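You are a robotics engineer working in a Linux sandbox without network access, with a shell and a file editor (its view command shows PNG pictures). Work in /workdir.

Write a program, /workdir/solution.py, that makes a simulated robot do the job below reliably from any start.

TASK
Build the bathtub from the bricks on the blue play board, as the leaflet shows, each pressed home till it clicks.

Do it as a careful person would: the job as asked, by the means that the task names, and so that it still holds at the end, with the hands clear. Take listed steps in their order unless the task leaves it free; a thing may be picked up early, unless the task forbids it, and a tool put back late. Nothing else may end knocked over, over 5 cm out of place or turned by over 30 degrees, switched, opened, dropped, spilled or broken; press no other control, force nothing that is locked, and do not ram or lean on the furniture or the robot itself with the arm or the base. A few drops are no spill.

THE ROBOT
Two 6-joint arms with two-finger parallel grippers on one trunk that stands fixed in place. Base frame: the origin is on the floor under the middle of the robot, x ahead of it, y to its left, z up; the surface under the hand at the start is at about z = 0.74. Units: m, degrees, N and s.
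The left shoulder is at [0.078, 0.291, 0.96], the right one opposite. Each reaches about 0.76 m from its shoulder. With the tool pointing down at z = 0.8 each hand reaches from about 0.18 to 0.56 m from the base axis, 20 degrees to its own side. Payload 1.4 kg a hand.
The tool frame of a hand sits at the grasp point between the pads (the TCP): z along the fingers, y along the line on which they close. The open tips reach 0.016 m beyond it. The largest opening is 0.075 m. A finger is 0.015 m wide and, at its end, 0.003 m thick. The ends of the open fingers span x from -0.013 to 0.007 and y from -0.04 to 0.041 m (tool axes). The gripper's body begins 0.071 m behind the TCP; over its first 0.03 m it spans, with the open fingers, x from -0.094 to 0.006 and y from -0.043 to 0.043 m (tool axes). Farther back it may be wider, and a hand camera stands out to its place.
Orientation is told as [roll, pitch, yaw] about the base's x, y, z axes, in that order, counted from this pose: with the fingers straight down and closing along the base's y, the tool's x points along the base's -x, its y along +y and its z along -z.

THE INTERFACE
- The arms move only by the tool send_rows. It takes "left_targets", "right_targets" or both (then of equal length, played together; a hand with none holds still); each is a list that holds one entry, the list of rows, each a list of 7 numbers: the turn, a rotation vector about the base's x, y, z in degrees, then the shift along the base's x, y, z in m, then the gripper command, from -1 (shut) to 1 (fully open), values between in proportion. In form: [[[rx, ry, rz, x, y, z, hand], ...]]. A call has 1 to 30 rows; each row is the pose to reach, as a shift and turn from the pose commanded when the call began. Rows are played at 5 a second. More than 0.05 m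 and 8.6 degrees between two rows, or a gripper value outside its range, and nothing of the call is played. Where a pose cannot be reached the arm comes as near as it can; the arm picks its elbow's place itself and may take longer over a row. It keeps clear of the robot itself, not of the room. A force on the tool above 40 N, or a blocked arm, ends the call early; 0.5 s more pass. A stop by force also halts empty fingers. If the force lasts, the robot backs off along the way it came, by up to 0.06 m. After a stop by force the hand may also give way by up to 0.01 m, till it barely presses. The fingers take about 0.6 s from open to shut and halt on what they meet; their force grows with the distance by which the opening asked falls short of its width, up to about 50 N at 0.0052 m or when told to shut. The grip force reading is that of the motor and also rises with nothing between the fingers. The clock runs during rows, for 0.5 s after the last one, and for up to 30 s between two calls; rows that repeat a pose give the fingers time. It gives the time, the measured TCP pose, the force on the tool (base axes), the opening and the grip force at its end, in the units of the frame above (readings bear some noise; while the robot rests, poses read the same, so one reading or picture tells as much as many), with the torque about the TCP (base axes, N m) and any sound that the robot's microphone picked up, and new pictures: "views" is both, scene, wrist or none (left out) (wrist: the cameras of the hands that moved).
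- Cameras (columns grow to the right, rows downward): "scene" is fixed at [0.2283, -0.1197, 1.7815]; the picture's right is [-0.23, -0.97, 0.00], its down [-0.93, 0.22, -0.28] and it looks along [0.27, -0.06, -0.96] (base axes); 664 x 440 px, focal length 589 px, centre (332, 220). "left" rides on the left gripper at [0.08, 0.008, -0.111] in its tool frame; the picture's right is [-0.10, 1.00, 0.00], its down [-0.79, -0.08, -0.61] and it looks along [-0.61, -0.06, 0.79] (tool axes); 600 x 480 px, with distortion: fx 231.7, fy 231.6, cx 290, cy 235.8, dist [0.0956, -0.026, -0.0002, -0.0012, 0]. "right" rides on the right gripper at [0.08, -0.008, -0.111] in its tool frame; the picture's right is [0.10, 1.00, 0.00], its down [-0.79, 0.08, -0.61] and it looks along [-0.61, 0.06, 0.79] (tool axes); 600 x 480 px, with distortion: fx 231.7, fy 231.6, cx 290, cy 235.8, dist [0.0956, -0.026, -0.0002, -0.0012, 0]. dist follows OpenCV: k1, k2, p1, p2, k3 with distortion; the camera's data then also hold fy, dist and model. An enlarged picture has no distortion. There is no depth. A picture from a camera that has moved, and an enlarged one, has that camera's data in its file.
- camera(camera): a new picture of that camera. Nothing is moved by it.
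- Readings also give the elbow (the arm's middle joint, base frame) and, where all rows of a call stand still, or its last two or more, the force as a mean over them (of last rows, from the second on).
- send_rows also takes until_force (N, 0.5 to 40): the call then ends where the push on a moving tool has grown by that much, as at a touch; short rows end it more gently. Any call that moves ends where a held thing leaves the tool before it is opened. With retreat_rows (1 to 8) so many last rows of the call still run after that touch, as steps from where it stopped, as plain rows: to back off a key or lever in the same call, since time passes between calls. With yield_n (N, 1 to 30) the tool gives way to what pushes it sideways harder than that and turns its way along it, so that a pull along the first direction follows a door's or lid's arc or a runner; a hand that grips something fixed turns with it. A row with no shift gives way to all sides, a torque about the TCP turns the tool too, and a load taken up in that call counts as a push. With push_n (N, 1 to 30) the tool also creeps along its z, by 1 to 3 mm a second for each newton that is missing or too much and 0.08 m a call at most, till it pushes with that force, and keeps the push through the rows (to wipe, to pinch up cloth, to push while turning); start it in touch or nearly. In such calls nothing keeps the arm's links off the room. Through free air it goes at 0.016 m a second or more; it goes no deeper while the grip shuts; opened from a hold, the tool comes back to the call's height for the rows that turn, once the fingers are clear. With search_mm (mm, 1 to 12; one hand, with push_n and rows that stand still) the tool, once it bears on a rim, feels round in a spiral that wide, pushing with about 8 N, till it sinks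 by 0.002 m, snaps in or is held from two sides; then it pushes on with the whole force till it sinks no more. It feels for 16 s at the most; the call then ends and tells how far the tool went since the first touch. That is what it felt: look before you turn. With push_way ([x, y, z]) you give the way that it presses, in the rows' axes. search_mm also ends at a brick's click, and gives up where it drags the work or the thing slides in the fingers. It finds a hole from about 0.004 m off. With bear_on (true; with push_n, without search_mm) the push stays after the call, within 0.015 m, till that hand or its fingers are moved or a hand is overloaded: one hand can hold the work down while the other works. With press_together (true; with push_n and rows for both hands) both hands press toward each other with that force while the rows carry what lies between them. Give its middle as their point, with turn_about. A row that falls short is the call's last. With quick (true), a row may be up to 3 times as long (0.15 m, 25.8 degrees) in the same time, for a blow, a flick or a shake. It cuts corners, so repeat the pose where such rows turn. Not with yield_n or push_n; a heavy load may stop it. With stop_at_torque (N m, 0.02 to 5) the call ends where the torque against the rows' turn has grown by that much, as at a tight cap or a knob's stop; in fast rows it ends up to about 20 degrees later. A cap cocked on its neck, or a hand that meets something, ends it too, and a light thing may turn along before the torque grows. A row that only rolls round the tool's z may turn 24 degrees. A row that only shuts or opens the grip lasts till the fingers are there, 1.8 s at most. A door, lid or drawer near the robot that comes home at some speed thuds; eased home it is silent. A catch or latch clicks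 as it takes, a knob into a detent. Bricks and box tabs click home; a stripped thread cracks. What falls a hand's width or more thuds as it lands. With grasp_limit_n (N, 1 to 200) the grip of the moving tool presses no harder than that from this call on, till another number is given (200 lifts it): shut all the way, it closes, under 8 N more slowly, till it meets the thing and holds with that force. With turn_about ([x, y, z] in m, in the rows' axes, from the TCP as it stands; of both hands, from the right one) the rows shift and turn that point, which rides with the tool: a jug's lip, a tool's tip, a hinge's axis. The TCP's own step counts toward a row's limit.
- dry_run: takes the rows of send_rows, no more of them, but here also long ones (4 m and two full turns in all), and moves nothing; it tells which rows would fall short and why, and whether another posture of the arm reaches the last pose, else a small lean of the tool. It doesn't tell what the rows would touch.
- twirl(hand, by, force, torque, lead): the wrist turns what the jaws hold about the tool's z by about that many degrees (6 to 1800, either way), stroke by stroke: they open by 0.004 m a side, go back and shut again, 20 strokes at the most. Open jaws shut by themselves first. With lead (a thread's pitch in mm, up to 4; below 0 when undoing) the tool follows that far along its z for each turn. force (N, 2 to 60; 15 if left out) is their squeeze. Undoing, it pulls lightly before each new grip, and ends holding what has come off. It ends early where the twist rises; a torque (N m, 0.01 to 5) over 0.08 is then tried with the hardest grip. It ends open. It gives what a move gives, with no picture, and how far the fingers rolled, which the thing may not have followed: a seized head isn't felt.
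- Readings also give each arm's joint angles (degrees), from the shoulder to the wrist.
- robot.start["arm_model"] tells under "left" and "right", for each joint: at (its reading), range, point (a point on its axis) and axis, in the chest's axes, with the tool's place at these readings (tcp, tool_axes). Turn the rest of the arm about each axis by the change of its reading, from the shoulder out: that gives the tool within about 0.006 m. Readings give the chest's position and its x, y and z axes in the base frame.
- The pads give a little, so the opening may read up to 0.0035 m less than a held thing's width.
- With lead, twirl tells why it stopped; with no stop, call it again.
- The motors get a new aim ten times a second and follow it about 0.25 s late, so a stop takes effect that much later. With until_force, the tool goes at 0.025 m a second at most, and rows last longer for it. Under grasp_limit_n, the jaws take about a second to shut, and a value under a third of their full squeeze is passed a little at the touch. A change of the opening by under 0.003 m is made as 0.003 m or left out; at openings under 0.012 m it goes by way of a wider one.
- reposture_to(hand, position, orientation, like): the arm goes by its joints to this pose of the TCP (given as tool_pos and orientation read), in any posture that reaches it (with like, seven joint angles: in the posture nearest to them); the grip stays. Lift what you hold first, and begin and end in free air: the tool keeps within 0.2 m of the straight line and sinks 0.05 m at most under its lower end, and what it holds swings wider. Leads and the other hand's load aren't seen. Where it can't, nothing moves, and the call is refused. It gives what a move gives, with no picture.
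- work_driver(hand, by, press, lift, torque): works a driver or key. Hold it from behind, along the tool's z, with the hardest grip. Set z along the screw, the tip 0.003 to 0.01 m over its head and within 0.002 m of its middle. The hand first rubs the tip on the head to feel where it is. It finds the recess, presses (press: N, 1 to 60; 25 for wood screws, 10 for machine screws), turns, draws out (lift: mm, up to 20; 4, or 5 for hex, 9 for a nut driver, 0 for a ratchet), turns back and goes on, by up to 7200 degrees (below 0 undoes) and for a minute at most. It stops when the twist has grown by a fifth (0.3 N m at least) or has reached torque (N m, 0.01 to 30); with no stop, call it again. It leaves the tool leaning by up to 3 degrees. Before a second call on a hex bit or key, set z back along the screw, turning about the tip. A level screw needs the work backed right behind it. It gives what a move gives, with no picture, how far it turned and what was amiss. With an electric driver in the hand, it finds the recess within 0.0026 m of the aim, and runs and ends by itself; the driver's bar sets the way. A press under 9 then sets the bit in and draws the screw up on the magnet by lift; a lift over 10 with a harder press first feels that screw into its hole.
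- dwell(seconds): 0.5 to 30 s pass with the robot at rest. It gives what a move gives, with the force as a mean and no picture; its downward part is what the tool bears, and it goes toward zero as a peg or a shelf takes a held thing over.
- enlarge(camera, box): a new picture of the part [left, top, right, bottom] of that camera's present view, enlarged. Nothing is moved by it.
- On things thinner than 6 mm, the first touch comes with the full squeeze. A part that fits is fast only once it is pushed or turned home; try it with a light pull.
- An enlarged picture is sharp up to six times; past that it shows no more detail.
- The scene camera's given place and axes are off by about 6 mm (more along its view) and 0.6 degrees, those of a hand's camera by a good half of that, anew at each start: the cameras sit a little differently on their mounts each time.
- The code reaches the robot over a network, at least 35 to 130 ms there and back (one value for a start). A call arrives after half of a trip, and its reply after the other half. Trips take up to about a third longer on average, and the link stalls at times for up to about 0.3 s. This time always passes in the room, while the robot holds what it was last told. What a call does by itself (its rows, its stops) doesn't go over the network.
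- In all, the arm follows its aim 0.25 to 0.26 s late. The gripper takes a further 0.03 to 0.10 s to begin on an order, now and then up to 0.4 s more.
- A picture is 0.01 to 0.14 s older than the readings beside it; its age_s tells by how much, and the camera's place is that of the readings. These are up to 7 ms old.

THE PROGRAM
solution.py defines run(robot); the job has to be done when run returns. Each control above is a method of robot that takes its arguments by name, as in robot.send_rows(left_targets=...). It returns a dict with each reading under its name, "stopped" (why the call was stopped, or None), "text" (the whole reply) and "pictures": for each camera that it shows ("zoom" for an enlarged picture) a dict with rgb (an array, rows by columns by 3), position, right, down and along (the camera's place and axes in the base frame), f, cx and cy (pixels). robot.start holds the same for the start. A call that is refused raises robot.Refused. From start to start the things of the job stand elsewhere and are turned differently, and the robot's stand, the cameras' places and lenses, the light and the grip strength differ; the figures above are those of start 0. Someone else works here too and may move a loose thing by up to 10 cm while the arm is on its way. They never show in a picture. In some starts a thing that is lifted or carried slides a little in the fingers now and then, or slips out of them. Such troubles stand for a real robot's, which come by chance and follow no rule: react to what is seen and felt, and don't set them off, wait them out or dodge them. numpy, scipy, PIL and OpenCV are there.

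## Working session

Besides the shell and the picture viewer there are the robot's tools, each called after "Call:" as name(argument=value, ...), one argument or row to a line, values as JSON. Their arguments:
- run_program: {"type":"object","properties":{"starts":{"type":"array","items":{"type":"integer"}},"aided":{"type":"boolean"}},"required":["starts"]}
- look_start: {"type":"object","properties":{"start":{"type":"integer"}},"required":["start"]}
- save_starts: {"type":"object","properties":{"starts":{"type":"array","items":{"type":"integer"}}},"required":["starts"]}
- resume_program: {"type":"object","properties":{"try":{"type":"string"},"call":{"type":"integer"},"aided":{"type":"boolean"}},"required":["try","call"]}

Start 0 reads:
time: 0.0
left_tool_pos: [0.2998, 0.1485, 0.9631]
left_orientation: [0.1, -0.4, -0.3]
left_ft_force: [-0.6, 0.1, -1.3]
left_torque: [0.02, 0.0, 0.01]
left_gripper_width: 0.0749
left_grip_force: 0.1
left_joint angles: [28.3, 10.6, 0.0, 96.7, 72.3, 90.3, 28.0]
left_elbow: [0.121, 0.2669, 1.2189]
right_tool_pos: [0.2591, -0.4716, 0.9622]
right_orientation: [-0.4, 0.5, -0.1]
right_ft_force: [-0.1, -0.3, 0.4]
right_torque: [0.0, 0.02, 0.0]
right_gripper_width: 0.0749
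right_grip_force: 0.1
right_joint angles: [-34.9, 5.9, 0.0, 102.6, 71.7, 90.6, -34.8]
right_elbow: [0.0981, -0.327, 1.2231]
chest position: [0.0, -0.0, 0.9601]
chest axes: [[1.0, 0.0, 0.0], [0.0, 1.0, 0.0], [0.0, 0.0, 1.0]]
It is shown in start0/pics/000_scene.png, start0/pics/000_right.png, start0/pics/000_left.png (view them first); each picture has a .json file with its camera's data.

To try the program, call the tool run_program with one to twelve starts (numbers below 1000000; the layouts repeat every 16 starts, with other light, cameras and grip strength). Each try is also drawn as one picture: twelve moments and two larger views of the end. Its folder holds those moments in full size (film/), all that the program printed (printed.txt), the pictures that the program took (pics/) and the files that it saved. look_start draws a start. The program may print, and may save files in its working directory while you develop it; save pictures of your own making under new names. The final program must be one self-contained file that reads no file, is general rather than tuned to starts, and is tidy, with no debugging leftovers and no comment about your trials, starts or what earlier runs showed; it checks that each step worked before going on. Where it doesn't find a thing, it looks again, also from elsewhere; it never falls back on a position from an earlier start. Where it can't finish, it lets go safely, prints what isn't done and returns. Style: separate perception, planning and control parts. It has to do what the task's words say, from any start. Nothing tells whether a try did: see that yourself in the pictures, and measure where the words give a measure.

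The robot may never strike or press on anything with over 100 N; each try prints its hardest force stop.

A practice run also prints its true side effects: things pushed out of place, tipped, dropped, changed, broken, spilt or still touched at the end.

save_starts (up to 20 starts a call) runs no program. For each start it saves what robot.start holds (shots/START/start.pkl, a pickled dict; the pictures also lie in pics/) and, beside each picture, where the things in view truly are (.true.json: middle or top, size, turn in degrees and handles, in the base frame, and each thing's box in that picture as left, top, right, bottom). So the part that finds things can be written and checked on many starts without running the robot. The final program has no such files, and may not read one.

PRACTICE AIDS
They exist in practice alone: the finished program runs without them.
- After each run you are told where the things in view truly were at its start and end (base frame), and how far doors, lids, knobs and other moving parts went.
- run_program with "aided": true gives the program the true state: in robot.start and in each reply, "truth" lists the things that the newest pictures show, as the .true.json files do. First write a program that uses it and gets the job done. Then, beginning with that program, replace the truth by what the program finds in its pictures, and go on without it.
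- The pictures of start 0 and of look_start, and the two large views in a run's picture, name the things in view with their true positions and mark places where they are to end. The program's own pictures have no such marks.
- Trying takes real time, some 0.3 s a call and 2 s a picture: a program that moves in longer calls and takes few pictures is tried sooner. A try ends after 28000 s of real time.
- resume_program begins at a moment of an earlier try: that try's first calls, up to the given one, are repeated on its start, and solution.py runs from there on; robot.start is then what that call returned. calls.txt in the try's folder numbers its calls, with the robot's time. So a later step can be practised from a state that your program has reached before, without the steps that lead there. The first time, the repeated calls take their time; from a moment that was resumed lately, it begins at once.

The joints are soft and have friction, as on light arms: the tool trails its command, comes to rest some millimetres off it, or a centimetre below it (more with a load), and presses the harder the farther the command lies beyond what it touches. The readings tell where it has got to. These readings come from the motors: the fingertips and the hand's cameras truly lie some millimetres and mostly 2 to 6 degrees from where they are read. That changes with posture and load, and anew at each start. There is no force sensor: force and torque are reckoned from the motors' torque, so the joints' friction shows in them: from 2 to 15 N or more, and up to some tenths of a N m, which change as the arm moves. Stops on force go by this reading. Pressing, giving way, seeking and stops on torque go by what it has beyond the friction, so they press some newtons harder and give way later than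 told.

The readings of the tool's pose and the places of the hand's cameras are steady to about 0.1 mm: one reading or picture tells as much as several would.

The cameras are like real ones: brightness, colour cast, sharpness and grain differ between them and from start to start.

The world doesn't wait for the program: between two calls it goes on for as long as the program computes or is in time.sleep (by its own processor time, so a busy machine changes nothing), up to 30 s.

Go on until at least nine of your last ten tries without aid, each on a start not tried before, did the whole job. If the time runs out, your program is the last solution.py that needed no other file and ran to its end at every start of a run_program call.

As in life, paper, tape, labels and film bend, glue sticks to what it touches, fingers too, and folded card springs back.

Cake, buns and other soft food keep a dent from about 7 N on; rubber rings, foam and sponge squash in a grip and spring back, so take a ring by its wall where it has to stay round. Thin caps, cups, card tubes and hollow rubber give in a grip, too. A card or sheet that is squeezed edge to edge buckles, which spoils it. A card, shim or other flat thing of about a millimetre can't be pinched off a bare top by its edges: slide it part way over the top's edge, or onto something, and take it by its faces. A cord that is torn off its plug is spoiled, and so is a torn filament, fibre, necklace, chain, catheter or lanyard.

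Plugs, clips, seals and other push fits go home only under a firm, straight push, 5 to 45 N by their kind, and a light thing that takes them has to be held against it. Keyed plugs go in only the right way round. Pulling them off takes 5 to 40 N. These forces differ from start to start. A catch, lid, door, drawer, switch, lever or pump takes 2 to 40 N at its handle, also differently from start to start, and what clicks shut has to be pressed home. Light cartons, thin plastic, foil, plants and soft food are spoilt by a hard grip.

```bash
cd /workdir; ls -laR . | head -50; for f in start0/pics/*.json; do echo $f; cat $f; echo; done; nproc; python3 -V; python3 -c "import cv2, scipy, numpy; print(cv2.__version__, scipy.__version__, numpy.__version__)"
```

```text
.:
total 16
drwxr-xr-x  4 agent agent 4096 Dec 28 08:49 .
drwxr-xr-x 22 root  root  4096 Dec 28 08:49 ..
drwxr-xr-x  2 agent agent 4096 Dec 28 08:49 pics
drwxr-xr-x  3 agent agent 4096 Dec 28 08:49 start0

./pics:
total 8
drwxr-xr-x 2 agent agent 4096 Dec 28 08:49 .
drwxr-xr-x 4 agent agent 4096 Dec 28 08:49 ..

./start0:
total 12
drwxr-xr-x 3 agent agent 4096 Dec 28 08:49 .
drwxr-xr-x 4 agent agent 4096 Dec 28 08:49 ..
drwxr-xr-x 2 agent agent 4096 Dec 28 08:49 pics

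./start0/pics:
total 1260
drwxr-xr-x 2 agent agent   4096 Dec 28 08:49 .
drwxr-xr-x 3 agent agent   4096 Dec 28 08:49 ..
-rw-r--r-- 1 agent agent    277 Jan  1  1970 000_left.json
-rw-r--r-- 1 agent agent 417968 Jan  1  1970 000_left.png
-rw-r--r-- 1 agent agent    277 Jan  1  1970 000_right.json
-rw-r--r-- 1 agent agent 420628 Jan  1  1970 000_right.png
-rw-r--r-- 1 agent agent    200 Jan  1  1970 000_scene.json
-rw-r--r-- 1 agent agent 422630 Jan  1  1970 000_scene.png
start0/pics/000_left.json
{"position": [0.2181, 0.1556, 1.0737], "right": [0.1015, 0.9949, 0.0027], "down": [0.7818, -0.0815, 0.6182], "along": [0.6152, -0.0605, -0.7861], "f": 231.7, "cx": 290.0, "cy": 235.8, "fy": 231.6, "dist": [0.0956, -0.026, -0.0002, -0.0012, 0], "model": "radial", "age_s": 0.04}
start0/pics/000_right.json
{"position": [0.1806, -0.478, 1.075], "right": [-0.0963, 0.9954, -0.0059], "down": [0.7919, 0.0802, 0.6053], "along": [0.6029, 0.0537, -0.7959], "f": 231.7, "cx": 290.0, "cy": 235.8, "fy": 231.6, "dist": [0.0956, -0.026, -0.0002, -0.0012, 0], "model": "radial", "age_s": 0.022}
start0/pics/000_scene.json
{"position": [0.2283, -0.1197, 1.7815], "right": [-0.2283, -0.9736, 0.0], "down": [-0.9343, 0.2191, -0.2811], "along": [0.2736, -0.0642, -0.9597], "f": 588.9, "cx": 332.0, "cy": 220.0, "age_s": 0.039}
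2
Python 3.13.15
4.12.0 1.16.1 2.3.5
```

View /workdir/start0/pics/000_scene.png

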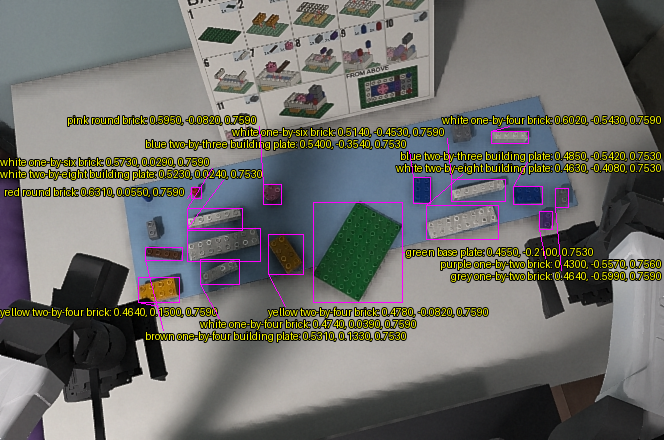

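View /workdir/start0/pics/000_right.png

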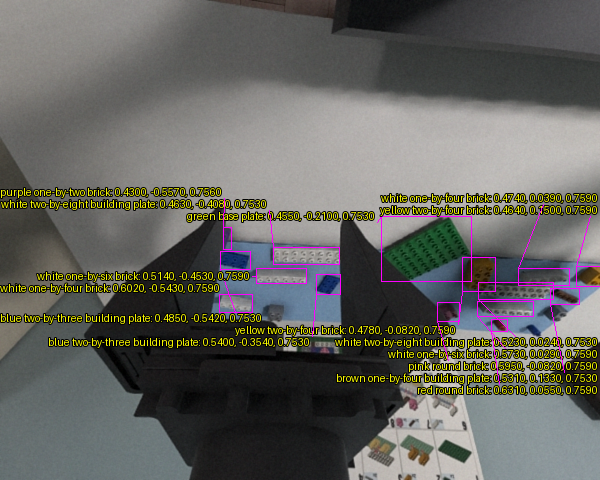

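View /workdir/start0/pics/000_left.png

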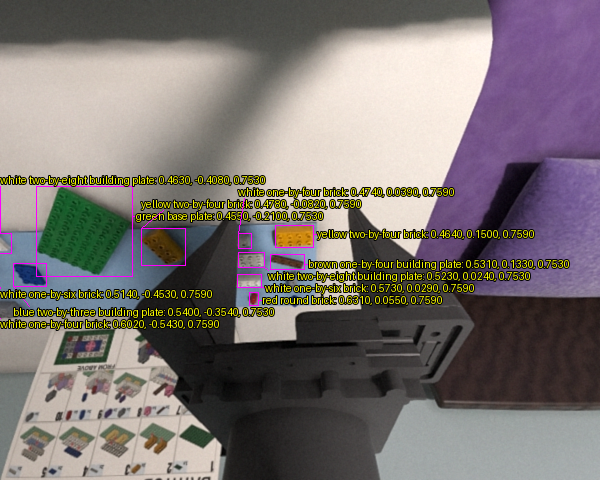

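Call:
save_starts(
  starts=[0,1,2,3,4,5,6,7,8,9,10,11,12,13,14,15],
)

```text
shots/0: start.pkl, pics/000_scene.true.json, pics/000_right.true.json, pics/000_left.true.json
shots/1: start.pkl, pics/000_scene.true.json, pics/000_right.true.json, pics/000_left.true.json
shots/2: start.pkl, pics/000_scene.true.json, pics/000_right.true.json, pics/000_left.true.json
shots/3: start.pkl, pics/000_scene.true.json, pics/000_right.true.json, pics/000_left.true.json
shots/4: start.pkl, pics/000_scene.true.json, pics/000_right.true.json, pics/000_left.true.json
shots/5: start.pkl, pics/000_scene.true.json, pics/000_right.true.json, pics/000_left.true.json
shots/6: start.pkl, pics/000_scene.true.json, pics/000_right.true.json, pics/000_left.true.json
shots/7: start.pkl, pics/000_scene.true.json, pics/000_right.true.json, pics/000_left.true.json
shots/8: start.pkl, pics/000_scene.true.json, pics/000_right.true.json, pics/000_left.true.json
shots/9: start.pkl, pics/000_scene.true.json, pics/000_right.true.json, pics/000_left.true.json
shots/10: start.pkl, pics/000_scene.true.json, pics/000_right.true.json, pics/000_left.true.json
shots/11: start.pkl, pics/000_scene.true.json, pics/000_right.true.json, pics/000_left.true.json
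shots/12: start.pkl, pics/000_scene.true.json, pics/000_right.true.json, pics/000_left.true.json
shots/13: start.pkl, pics/000_scene.true.json, pics/000_right.true.json, pics/000_left.true.json
shots/14: start.pkl, pics/000_scene.true.json, pics/000_right.true.json, pics/000_left.true.json
shots/15: start.pkl, pics/000_scene.true.json, pics/000_right.true.json, pics/000_left.true.json
```

Call:
look_start(
  start=1,
)

```text
time: 0.0
left_tool_pos: [0.2643, 0.4579, 0.9632]
left_orientation: [0.2, 0.4, 0.3]
left_ft_force: [0.3, 0.3, 0.2]
left_torque: [0.0, 0.02, 0.02]
left_gripper_width: 0.075
left_grip_force: 0.0
left_joint angles: [-32.2, 5.2, 0.0, 103.0, 72.0, 90.4, -32.0]
left_elbow: [0.097, 0.3229, 1.223]
right_tool_pos: [0.2624, -0.4677, 0.9926]
right_orientation: [-0.6, -0.2, 0.0]
right_ft_force: [0.0, 0.4, -0.6]
right_torque: [-0.02, 0.02, 0.01]
right_gripper_width: 0.075
right_grip_force: 0.0
right_joint angles: [-34.0, 5.2, 0.0, 96.3, 78.0, 90.4, -34.0]
right_elbow: [0.0961, -0.3249, 1.223]
chest position: [0.0001, 0.0001, 0.96]
chest axes: [[1.0, 0.0, 0.0], [0.0, 1.0, 0.0], [0.0, 0.0, 1.0]]
pictures: runs/002_start1/pics/000_scene.png, runs/002_start1/pics/000_right.png, runs/002_start1/pics/000_left.png
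```

```bash
cd /workdir; ls -R shots/0 runs; cat shots/0/pics/000_scene.true.json; python3 -c "
import pickle
d=pickle.load(open('shots/0/start.pkl','rb'))
for k,v in d.items():
    if k=='pictures':
        for c,p in v.items(): print(c,{a:(b if a!='rgb' else b.shape) for a,b in p.items()})
    else: print(k,v)
"
```

```text
runs:
002_start1

runs/002_start1:
pics

runs/002_start1/pics:
000_left.json
000_left.png
000_right.json
000_right.png
000_scene.json
000_scene.png

shots/0:
pics
start.pkl

shots/0/pics:
000_left.json
000_left.png
000_left.true.json
000_right.json
000_right.png
000_right.true.json
000_scene.json
000_scene.png
000_scene.true.json
{"time_s": 0.0, "things": [{"name": "green base plate", "centre": [0.455, -0.21, 0.753], "size": [0.16, 0.096, 0.011], "yaw": -44.0, "tilt": 0, "foot_top_z": [0.747, 0.758], "box": [313, 202, 402, 302]}, {"name": "yellow two-by-four brick", "centre": [0.478, -0.082, 0.759], "size": [0.064, 0.032, 0.023], "yaw": -160.0, "tilt": 0, "foot_top_z": [0.747, 0.771], "box": [268, 234, 303, 274]}, {"name": "yellow two-by-four brick", "centre": [0.464, 0.15, 0.759], "size": [0.064, 0.032, 0.023], "yaw": -89.0, "tilt": 0, "foot_top_z": [0.747, 0.771], "box": [138, 277, 179, 302]}, {"name": "white two-by-eight building plate", "centre": [0.463, -0.408, 0.753], "size": [0.128, 0.032, 0.011], "yaw": -88.0, "tilt": 0, "foot_top_z": [0.747, 0.758], "box": [426, 205, 498, 239]}, {"name": "white two-by-eight building plate", "centre": [0.523, 0.024, 0.753], "size": [0.128, 0.032, 0.011], "yaw": 91.0, "tilt": 0, "foot_top_z": [0.747, 0.758], "box": [187, 228, 260, 261]}, {"name": "blue two-by-three building plate", "centre": [0.485, -0.542, 0.753], "size": [0.048, 0.032, 0.011], "yaw": 78.0, "tilt": 0, "foot_top_z": [0.747, 0.758], "box": [513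, 186, 542, 204]}, {"name": "blue two-by-three building plate", "centre": [0.54, -0.354, 0.753], "size": [0.048, 0.032, 0.011], "yaw": 165.0, "tilt": 0, "foot_top_z": [0.747, 0.758], "box": [413, 177, 430, 203]}, {"name": "white one-by-six brick", "centre": [0.514, -0.453, 0.759], "size": [0.096, 0.016, 0.023], "yaw": 90.0, "tilt": 0, "foot_top_z": [0.747, 0.771], "box": [451, 179, 505, 201]}, {"name": "white one-by-six brick", "centre": [0.573, 0.029, 0.759], "size": [0.096, 0.016, 0.023], "yaw": -91.0, "tilt": 0, "foot_top_z": [0.747, 0.771], "box": [187, 208, 242, 230]}, {"name": "white one-by-four brick", "centre": [0.602, -0.543, 0.759], "size": [0.064, 0.016, 0.023], "yaw": 77.0, "tilt": 0, "foot_top_z": [0.747, 0.771], "box": [491, 131, 528, 143]}, {"name": "white one-by-four brick", "centre": [0.474, 0.039, 0.759], "size": [0.064, 0.016, 0.023], "yaw": 102.0, "tilt": 0, "foot_top_z": [0.747, 0.771], "box": [200, 259, 239, 284]}, {"name": "pink round brick", "centre": [0.595, -0.082, 0.759], "size": [0.032, 0.032, 0.023], "yaw": 48.0, "tilt": 0, "foot_top_z": [0.747, 0.771], "box": [263, 184, 281, 204]}, {"name": "brown one-by-four building plate", "centre": [0.531, 0.133, 0.753], "size": [0.064, 0.016, 0.011], "yaw": 70.0, "tilt": 0, "foot_top_z": [0.747, 0.758], "box": [145, 247, 182, 260]}, {"name": "purple one-by-two brick", "centre": [0.43, -0.557, 0.756], "size": [0.032, 0.016, 0.023], "yaw": -18.0, "tilt": 17, "foot_top_z": [0.74, 0.772], "box": [539, 211, 552, 229]}, {"name": "grey one-by-two brick", "centre": [0.464, -0.599, 0.759], "size": [0.032, 0.016, 0.023], "yaw": -14.0, "tilt": 0, "foot_top_z": [0.747, 0.771], "box": [555, 188, 568, 207]}, {"name": "red round brick", "centre": [0.631, 0.055, 0.759], "size": [0.016, 0.016, 0.023], "yaw": -1.0, "tilt":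 0, "foot_top_z": [0.747, 0.771], "box": [191, 187, 201, 198]}]}stopped None
text time: 0.0
left_tool_pos: [0.2998, 0.1485, 0.9631]
left_orientation: [0.1, -0.4, -0.3]
left_ft_force: [-0.6, 0.1, -1.3]
left_torque: [0.02, 0.0, 0.01]
left_gripper_width: 0.0749
left_grip_force: 0.1
left_joint angles: [28.3, 10.6, 0.0, 96.7, 72.3, 90.3, 28.0]
left_elbow: [0.121, 0.2669, 1.2189]
right_tool_pos: [0.2591, -0.4716, 0.9622]
right_orientation: [-0.4, 0.5, -0.1]
right_ft_force: [-0.1, -0.3, 0.4]
right_torque: [0.0, 0.02, 0.0]
right_gripper_width: 0.0749
right_grip_force: 0.1
right_joint angles: [-34.9, 5.9, 0.0, 102.6, 71.7, 90.6, -34.8]
right_elbow: [0.0981, -0.327, 1.2231]
chest position: [0.0, -0.0, 0.9601]
chest axes: [[1.0, 0.0, 0.0], [0.0, 1.0, 0.0], [0.0, 0.0, 1.0]]
time 0.0
left_tool_pos [0.2998, 0.1485, 0.9631]
left_orientation [0.1, -0.4, -0.3]
left_ft_force [-0.6, 0.1, -1.3]
left_torque [0.02, 0.0, 0.01]
left_gripper_width 0.0749
left_grip_force 0.1
left_joint angles [28.3, 10.6, 0.0, 96.7, 72.3, 90.3, 28.0]
left_elbow [0.121, 0.2669, 1.2189]
right_tool_pos [0.2591, -0.4716, 0.9622]
right_orientation [-0.4, 0.5, -0.1]
right_ft_force [-0.1, -0.3, 0.4]
right_torque [0.0, 0.02, 0.0]
right_gripper_width 0.0749
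right_grip_force 0.1
right_joint angles [-34.9, 5.9, 0.0, 102.6, 71.7, 90.6, -34.8]
right_elbow [0.0981, -0.327, 1.2231]
chest position [0.0, -0.0, 0.9601]
chest axes [[1.0, 0.0, 0.0], [0.0, 1.0, 0.0], [0.0, 0.0, 1.0]]
scene {'position': array([ 0.2283, -0.1197,  1.7815]), 'right': array([-0.2283, -0.9736,  0.    ]), 'down': array([-0.9343,  0.2191, -0.2811]), 'along': array([ 0.2736, -0.0642, -0.9597]), 'f': 588.9, 'cx': 332.0, 'cy': 220.0, 'age_s': 0.039, 'rgb': (440, 664, 3)}
right {'position': array([ 0.1806, -0.478 ,  1.075 ]), 'right': array([-0.0963,  0.9954, -0.0059]), 'down': array([0.7919, 0.0802, 0.6053]), 'along': array([ 0.6029,  0.0537, -0.7959]), 'f': 231.7, 'cx': 290.0, 'cy': 235.8, 'fy': 231.6, 'dist': array([ 0.0956, -0.026 , -0.0002, -0.0012,  0.    ]), 'model': 'radial', 'age_s': 0.022, 'rgb': (480, 600, 3)}
left {'position': array([0.2181, 0.1556, 1.0737]), 'right': array([0.1015, 0.9949, 0.0027]), 'down': array([ 0.7818, -0.0815,  0.6182]), 'along': array([ 0.6152, -0.0605, -0.7861]), 'f': 231.7, 'cx': 290.0, 'cy': 235.8, 'fy': 231.6, 'dist': array([ 0.0956, -0.026 , -0.0002, -0.0012,  0.    ]), 'model': 'radial', 'age_s': 0.04, 'rgb': (480, 600, 3)}
arm_model {'left': {'at': [28.28, 10.64, 0.0, 96.7, 72.32, 90.28, 28.02], 'range': [[-148.0, 173.0], [-88.0, 118.0], [0.0, 0.0], [2.0, 175.0], [-88.0, 88.0], [2.0, 178.0], [-118.0, 118.0]], 'point': [[0.06, 0.3, -0.0409], [0.0776, 0.2905, 0.0], [0.0776, 0.2905, 0.0], [0.1205, 0.2674, 0.2595], [0.3422, 0.1481, 0.2437], [0.3774, 0.1292, 0.17], [0.3429, 0.148, 0.1344]], 'axis': [[0.0, 0.0, -1.0], [0.4738, 0.8806, 0.0], [0.0, 0.0, 0.0], [0.4738, 0.8806, 0.0], [0.4738, 0.8806, 0.0], [0.8806, -0.4738, 0.006], [-0.0076, -0.0015, 1.0]], 'slides': [False, False, False, False, False, False, False], 'tcp': [0.2999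, 0.1484, 0.0031], 'tool_axes': [[-1.0, 0.0046, -0.0076], [0.0046, 1.0, 0.0015], [0.0076, 0.0015, -1.0]]}, 'right': {'at': [-34.92, 5.85, 0.0, 102.62, 71.67, 90.58, -34.81], 'range': [[-148.0, 173.0], [-88.0, 118.0], [0.0, 0.0], [2.0, 175.0], [-88.0, 88.0], [2.0, 178.0], [-118.0, 118.0]], 'point': [[0.06, -0.3, -0.0409], [0.0764, -0.3114, 0.0], [0.0764, -0.3114, 0.0], [0.0985, -0.3268, 0.2626], [0.3046, -0.4707, 0.2419], [0.3369, -0.4932, 0.1678], [0.3042, -0.4709, 0.1326]], 'axis': [[0.0, 0.0, 1.0], [0.5724, 0.82, 0.0], [0.0, 0.0, 0.0], [0.5724, 0.82, 0.0], [0.5724, 0.82, 0.0], [-0.82, 0.5724, 0.0025], [-0.0079, -0.0069, -0.9999]], 'slides': [False, False, False, False, False, False, False], 'tcp': [0.2591, -0.4717, 0.0019], 'tool_axes': [[-1.0, 0.0018, 0.0079], [0.0017, 1.0, -0.0069], [-0.0079, -0.0069, -0.9999]]}}
```

View /workdir/runs/002_start1/pics/000_scene.png

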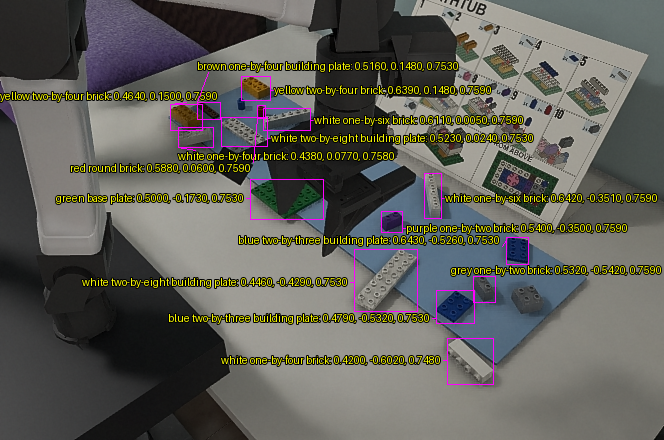

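```bash
cd /workdir; cat > /tmp/m.py <<'E'
import pickle, numpy as np, json
from PIL import Image
for g in range(4):
    ims=[]
    for s in range(g*4,g*4+4):
        d=pickle.load(open(f'shots/{s}/start.pkl','rb'))
        p=d['pictures']['scene']
        print(s,p['position'],p['along'],p['f'],p['rgb'].shape,d['left_tool_pos'],d['right_tool_pos'], d['pictures']['left']['f'], d['pictures']['left']['rgb'].shape)
        ims.append(np.array(Image.fromarray(p['rgb']).resize((996,660),Image.LANCZOS)))
    Image.fromarray(np.vstack([np.hstack(ims[:2]),np.hstack(ims[2:])])).save(f'pics/m{g}.png')
E
python3 /tmp/m.py
```

```text
0 [ 0.2283 -0.1197  1.7815] [ 0.2736 -0.0642 -0.9597] 588.9 (440, 664, 3) [0.2998, 0.1485, 0.9631] [0.2591, -0.4716, 0.9622] 231.7 (480, 600, 3)
1 [-0.0348 -0.828   1.4253] [ 0.5042  0.5513 -0.6648] 604.4 (440, 664, 3) [0.2643, 0.4579, 0.9632] [0.2624, -0.4677, 0.9926] 231.7 (480, 600, 3)
2 [ 0.2799 -0.7731  1.5311] [ 0.1997  0.6526 -0.7309] 450.2 (440, 664, 3) [0.2496, 0.4764, 0.9626] [0.2728, -0.4457, 0.9612] 231.7 (480, 600, 3)
3 [ 0.2781 -0.1209  1.7924] [ 0.1844 -0.0132 -0.9828] 584.0 (440, 664, 3) [0.3369, 0.2032, 0.9631] [0.2752, -0.4497, 0.9841] 231.7 (480, 600, 3)
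4 [0.3457 0.5457 1.3563] [ 0.1613 -0.7783 -0.6068] 503.1 (440, 664, 3) [0.3105, 0.1207, 0.9635] [0.2554, -0.4714, 0.9968] 231.7 (480, 600, 3)
5 [0.2819 0.4581 1.6152] [ 0.2179 -0.5211 -0.8252] 545.8 (440, 664, 3) [0.2982, 0.1484, 0.9635] [0.2719, -0.4474, 0.9922] 231.7 (480, 600, 3)
6 [ 0.3133 -0.9221  1.41  ] [ 0.1974  0.732  -0.6521] 472.4 (440, 664, 3) [0.2864, 0.425, 0.9602] [0.2345, -0.4992, 0.9623] 231.7 (480, 600, 3)
7 [ 0.2048 -0.123   1.7714] [ 0.3182 -0.0025 -0.948 ] 604.4 (440, 664, 3) [0.3333, 0.2105, 0.9634] [0.2751, -0.4493, 0.9613] 231.7 (480, 600, 3)
8 [ 0.0285 -0.787   1.9526] [ 0.3302  0.447  -0.8314] 604.4 (440, 664, 3) [0.3144, 0.1157, 0.9639] [0.248, -0.4813, 1.028] 231.7 (480, 600, 3)
9 [ 0.1047 -0.8769  1.8807] [ 0.298   0.5348 -0.7907] 598.0 (440, 664, 3) [0.3078, 0.1272, 0.9638] [0.2612, -0.4625, 1.0127] 231.7 (480, 600, 3)
10 [ 0.2932 -0.2884  1.7832] [ 0.1661  0.1448 -0.9754] 508.0 (440, 664, 3) [0.3087, 0.1261, 0.9637] [0.2463, -0.4819, 1.01] 231.7 (480, 600, 3)
11 [ 0.1551 -0.8032  1.9419] [ 0.2454  0.4914 -0.8356] 604.4 (440, 664, 3) [0.3072, 0.1309, 0.9841] [0.2706, -0.4521, 1.0153] 231.7 (480, 600, 3)
12 [ 0.2653 -0.7032  1.6589] [ 0.2058  0.4883 -0.8481] 418.2 (440, 664, 3) [0.3094, 0.1247, 0.9638] [0.2542, -0.4739, 0.9849] 231.7 (480, 600, 3)
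13 [ 0.3003 -1.0219  1.4273] [ 0.1763  0.7556 -0.6308] 477.1 (440, 664, 3) [0.3177, 0.1075, 0.9634] [0.2405, -0.4941, 0.9628] 231.7 (480, 600, 3)
14 [ 0.2477 -0.1562  1.8551] [ 0.2374  0.0499 -0.9701] 604.4 (440, 664, 3) [0.2522, 0.4775, 1.0053] [0.2727, -0.4481, 0.9624] 231.7 (480, 600, 3)
15 [0.1582 0.0422 1.8799] [ 0.3053 -0.0786 -0.949 ] 527.1 (440, 664, 3) [0.2741, 0.4457, 1.0141] [0.2499, -0.4768, 0.9638] 231.7 (480, 600, 3)
```

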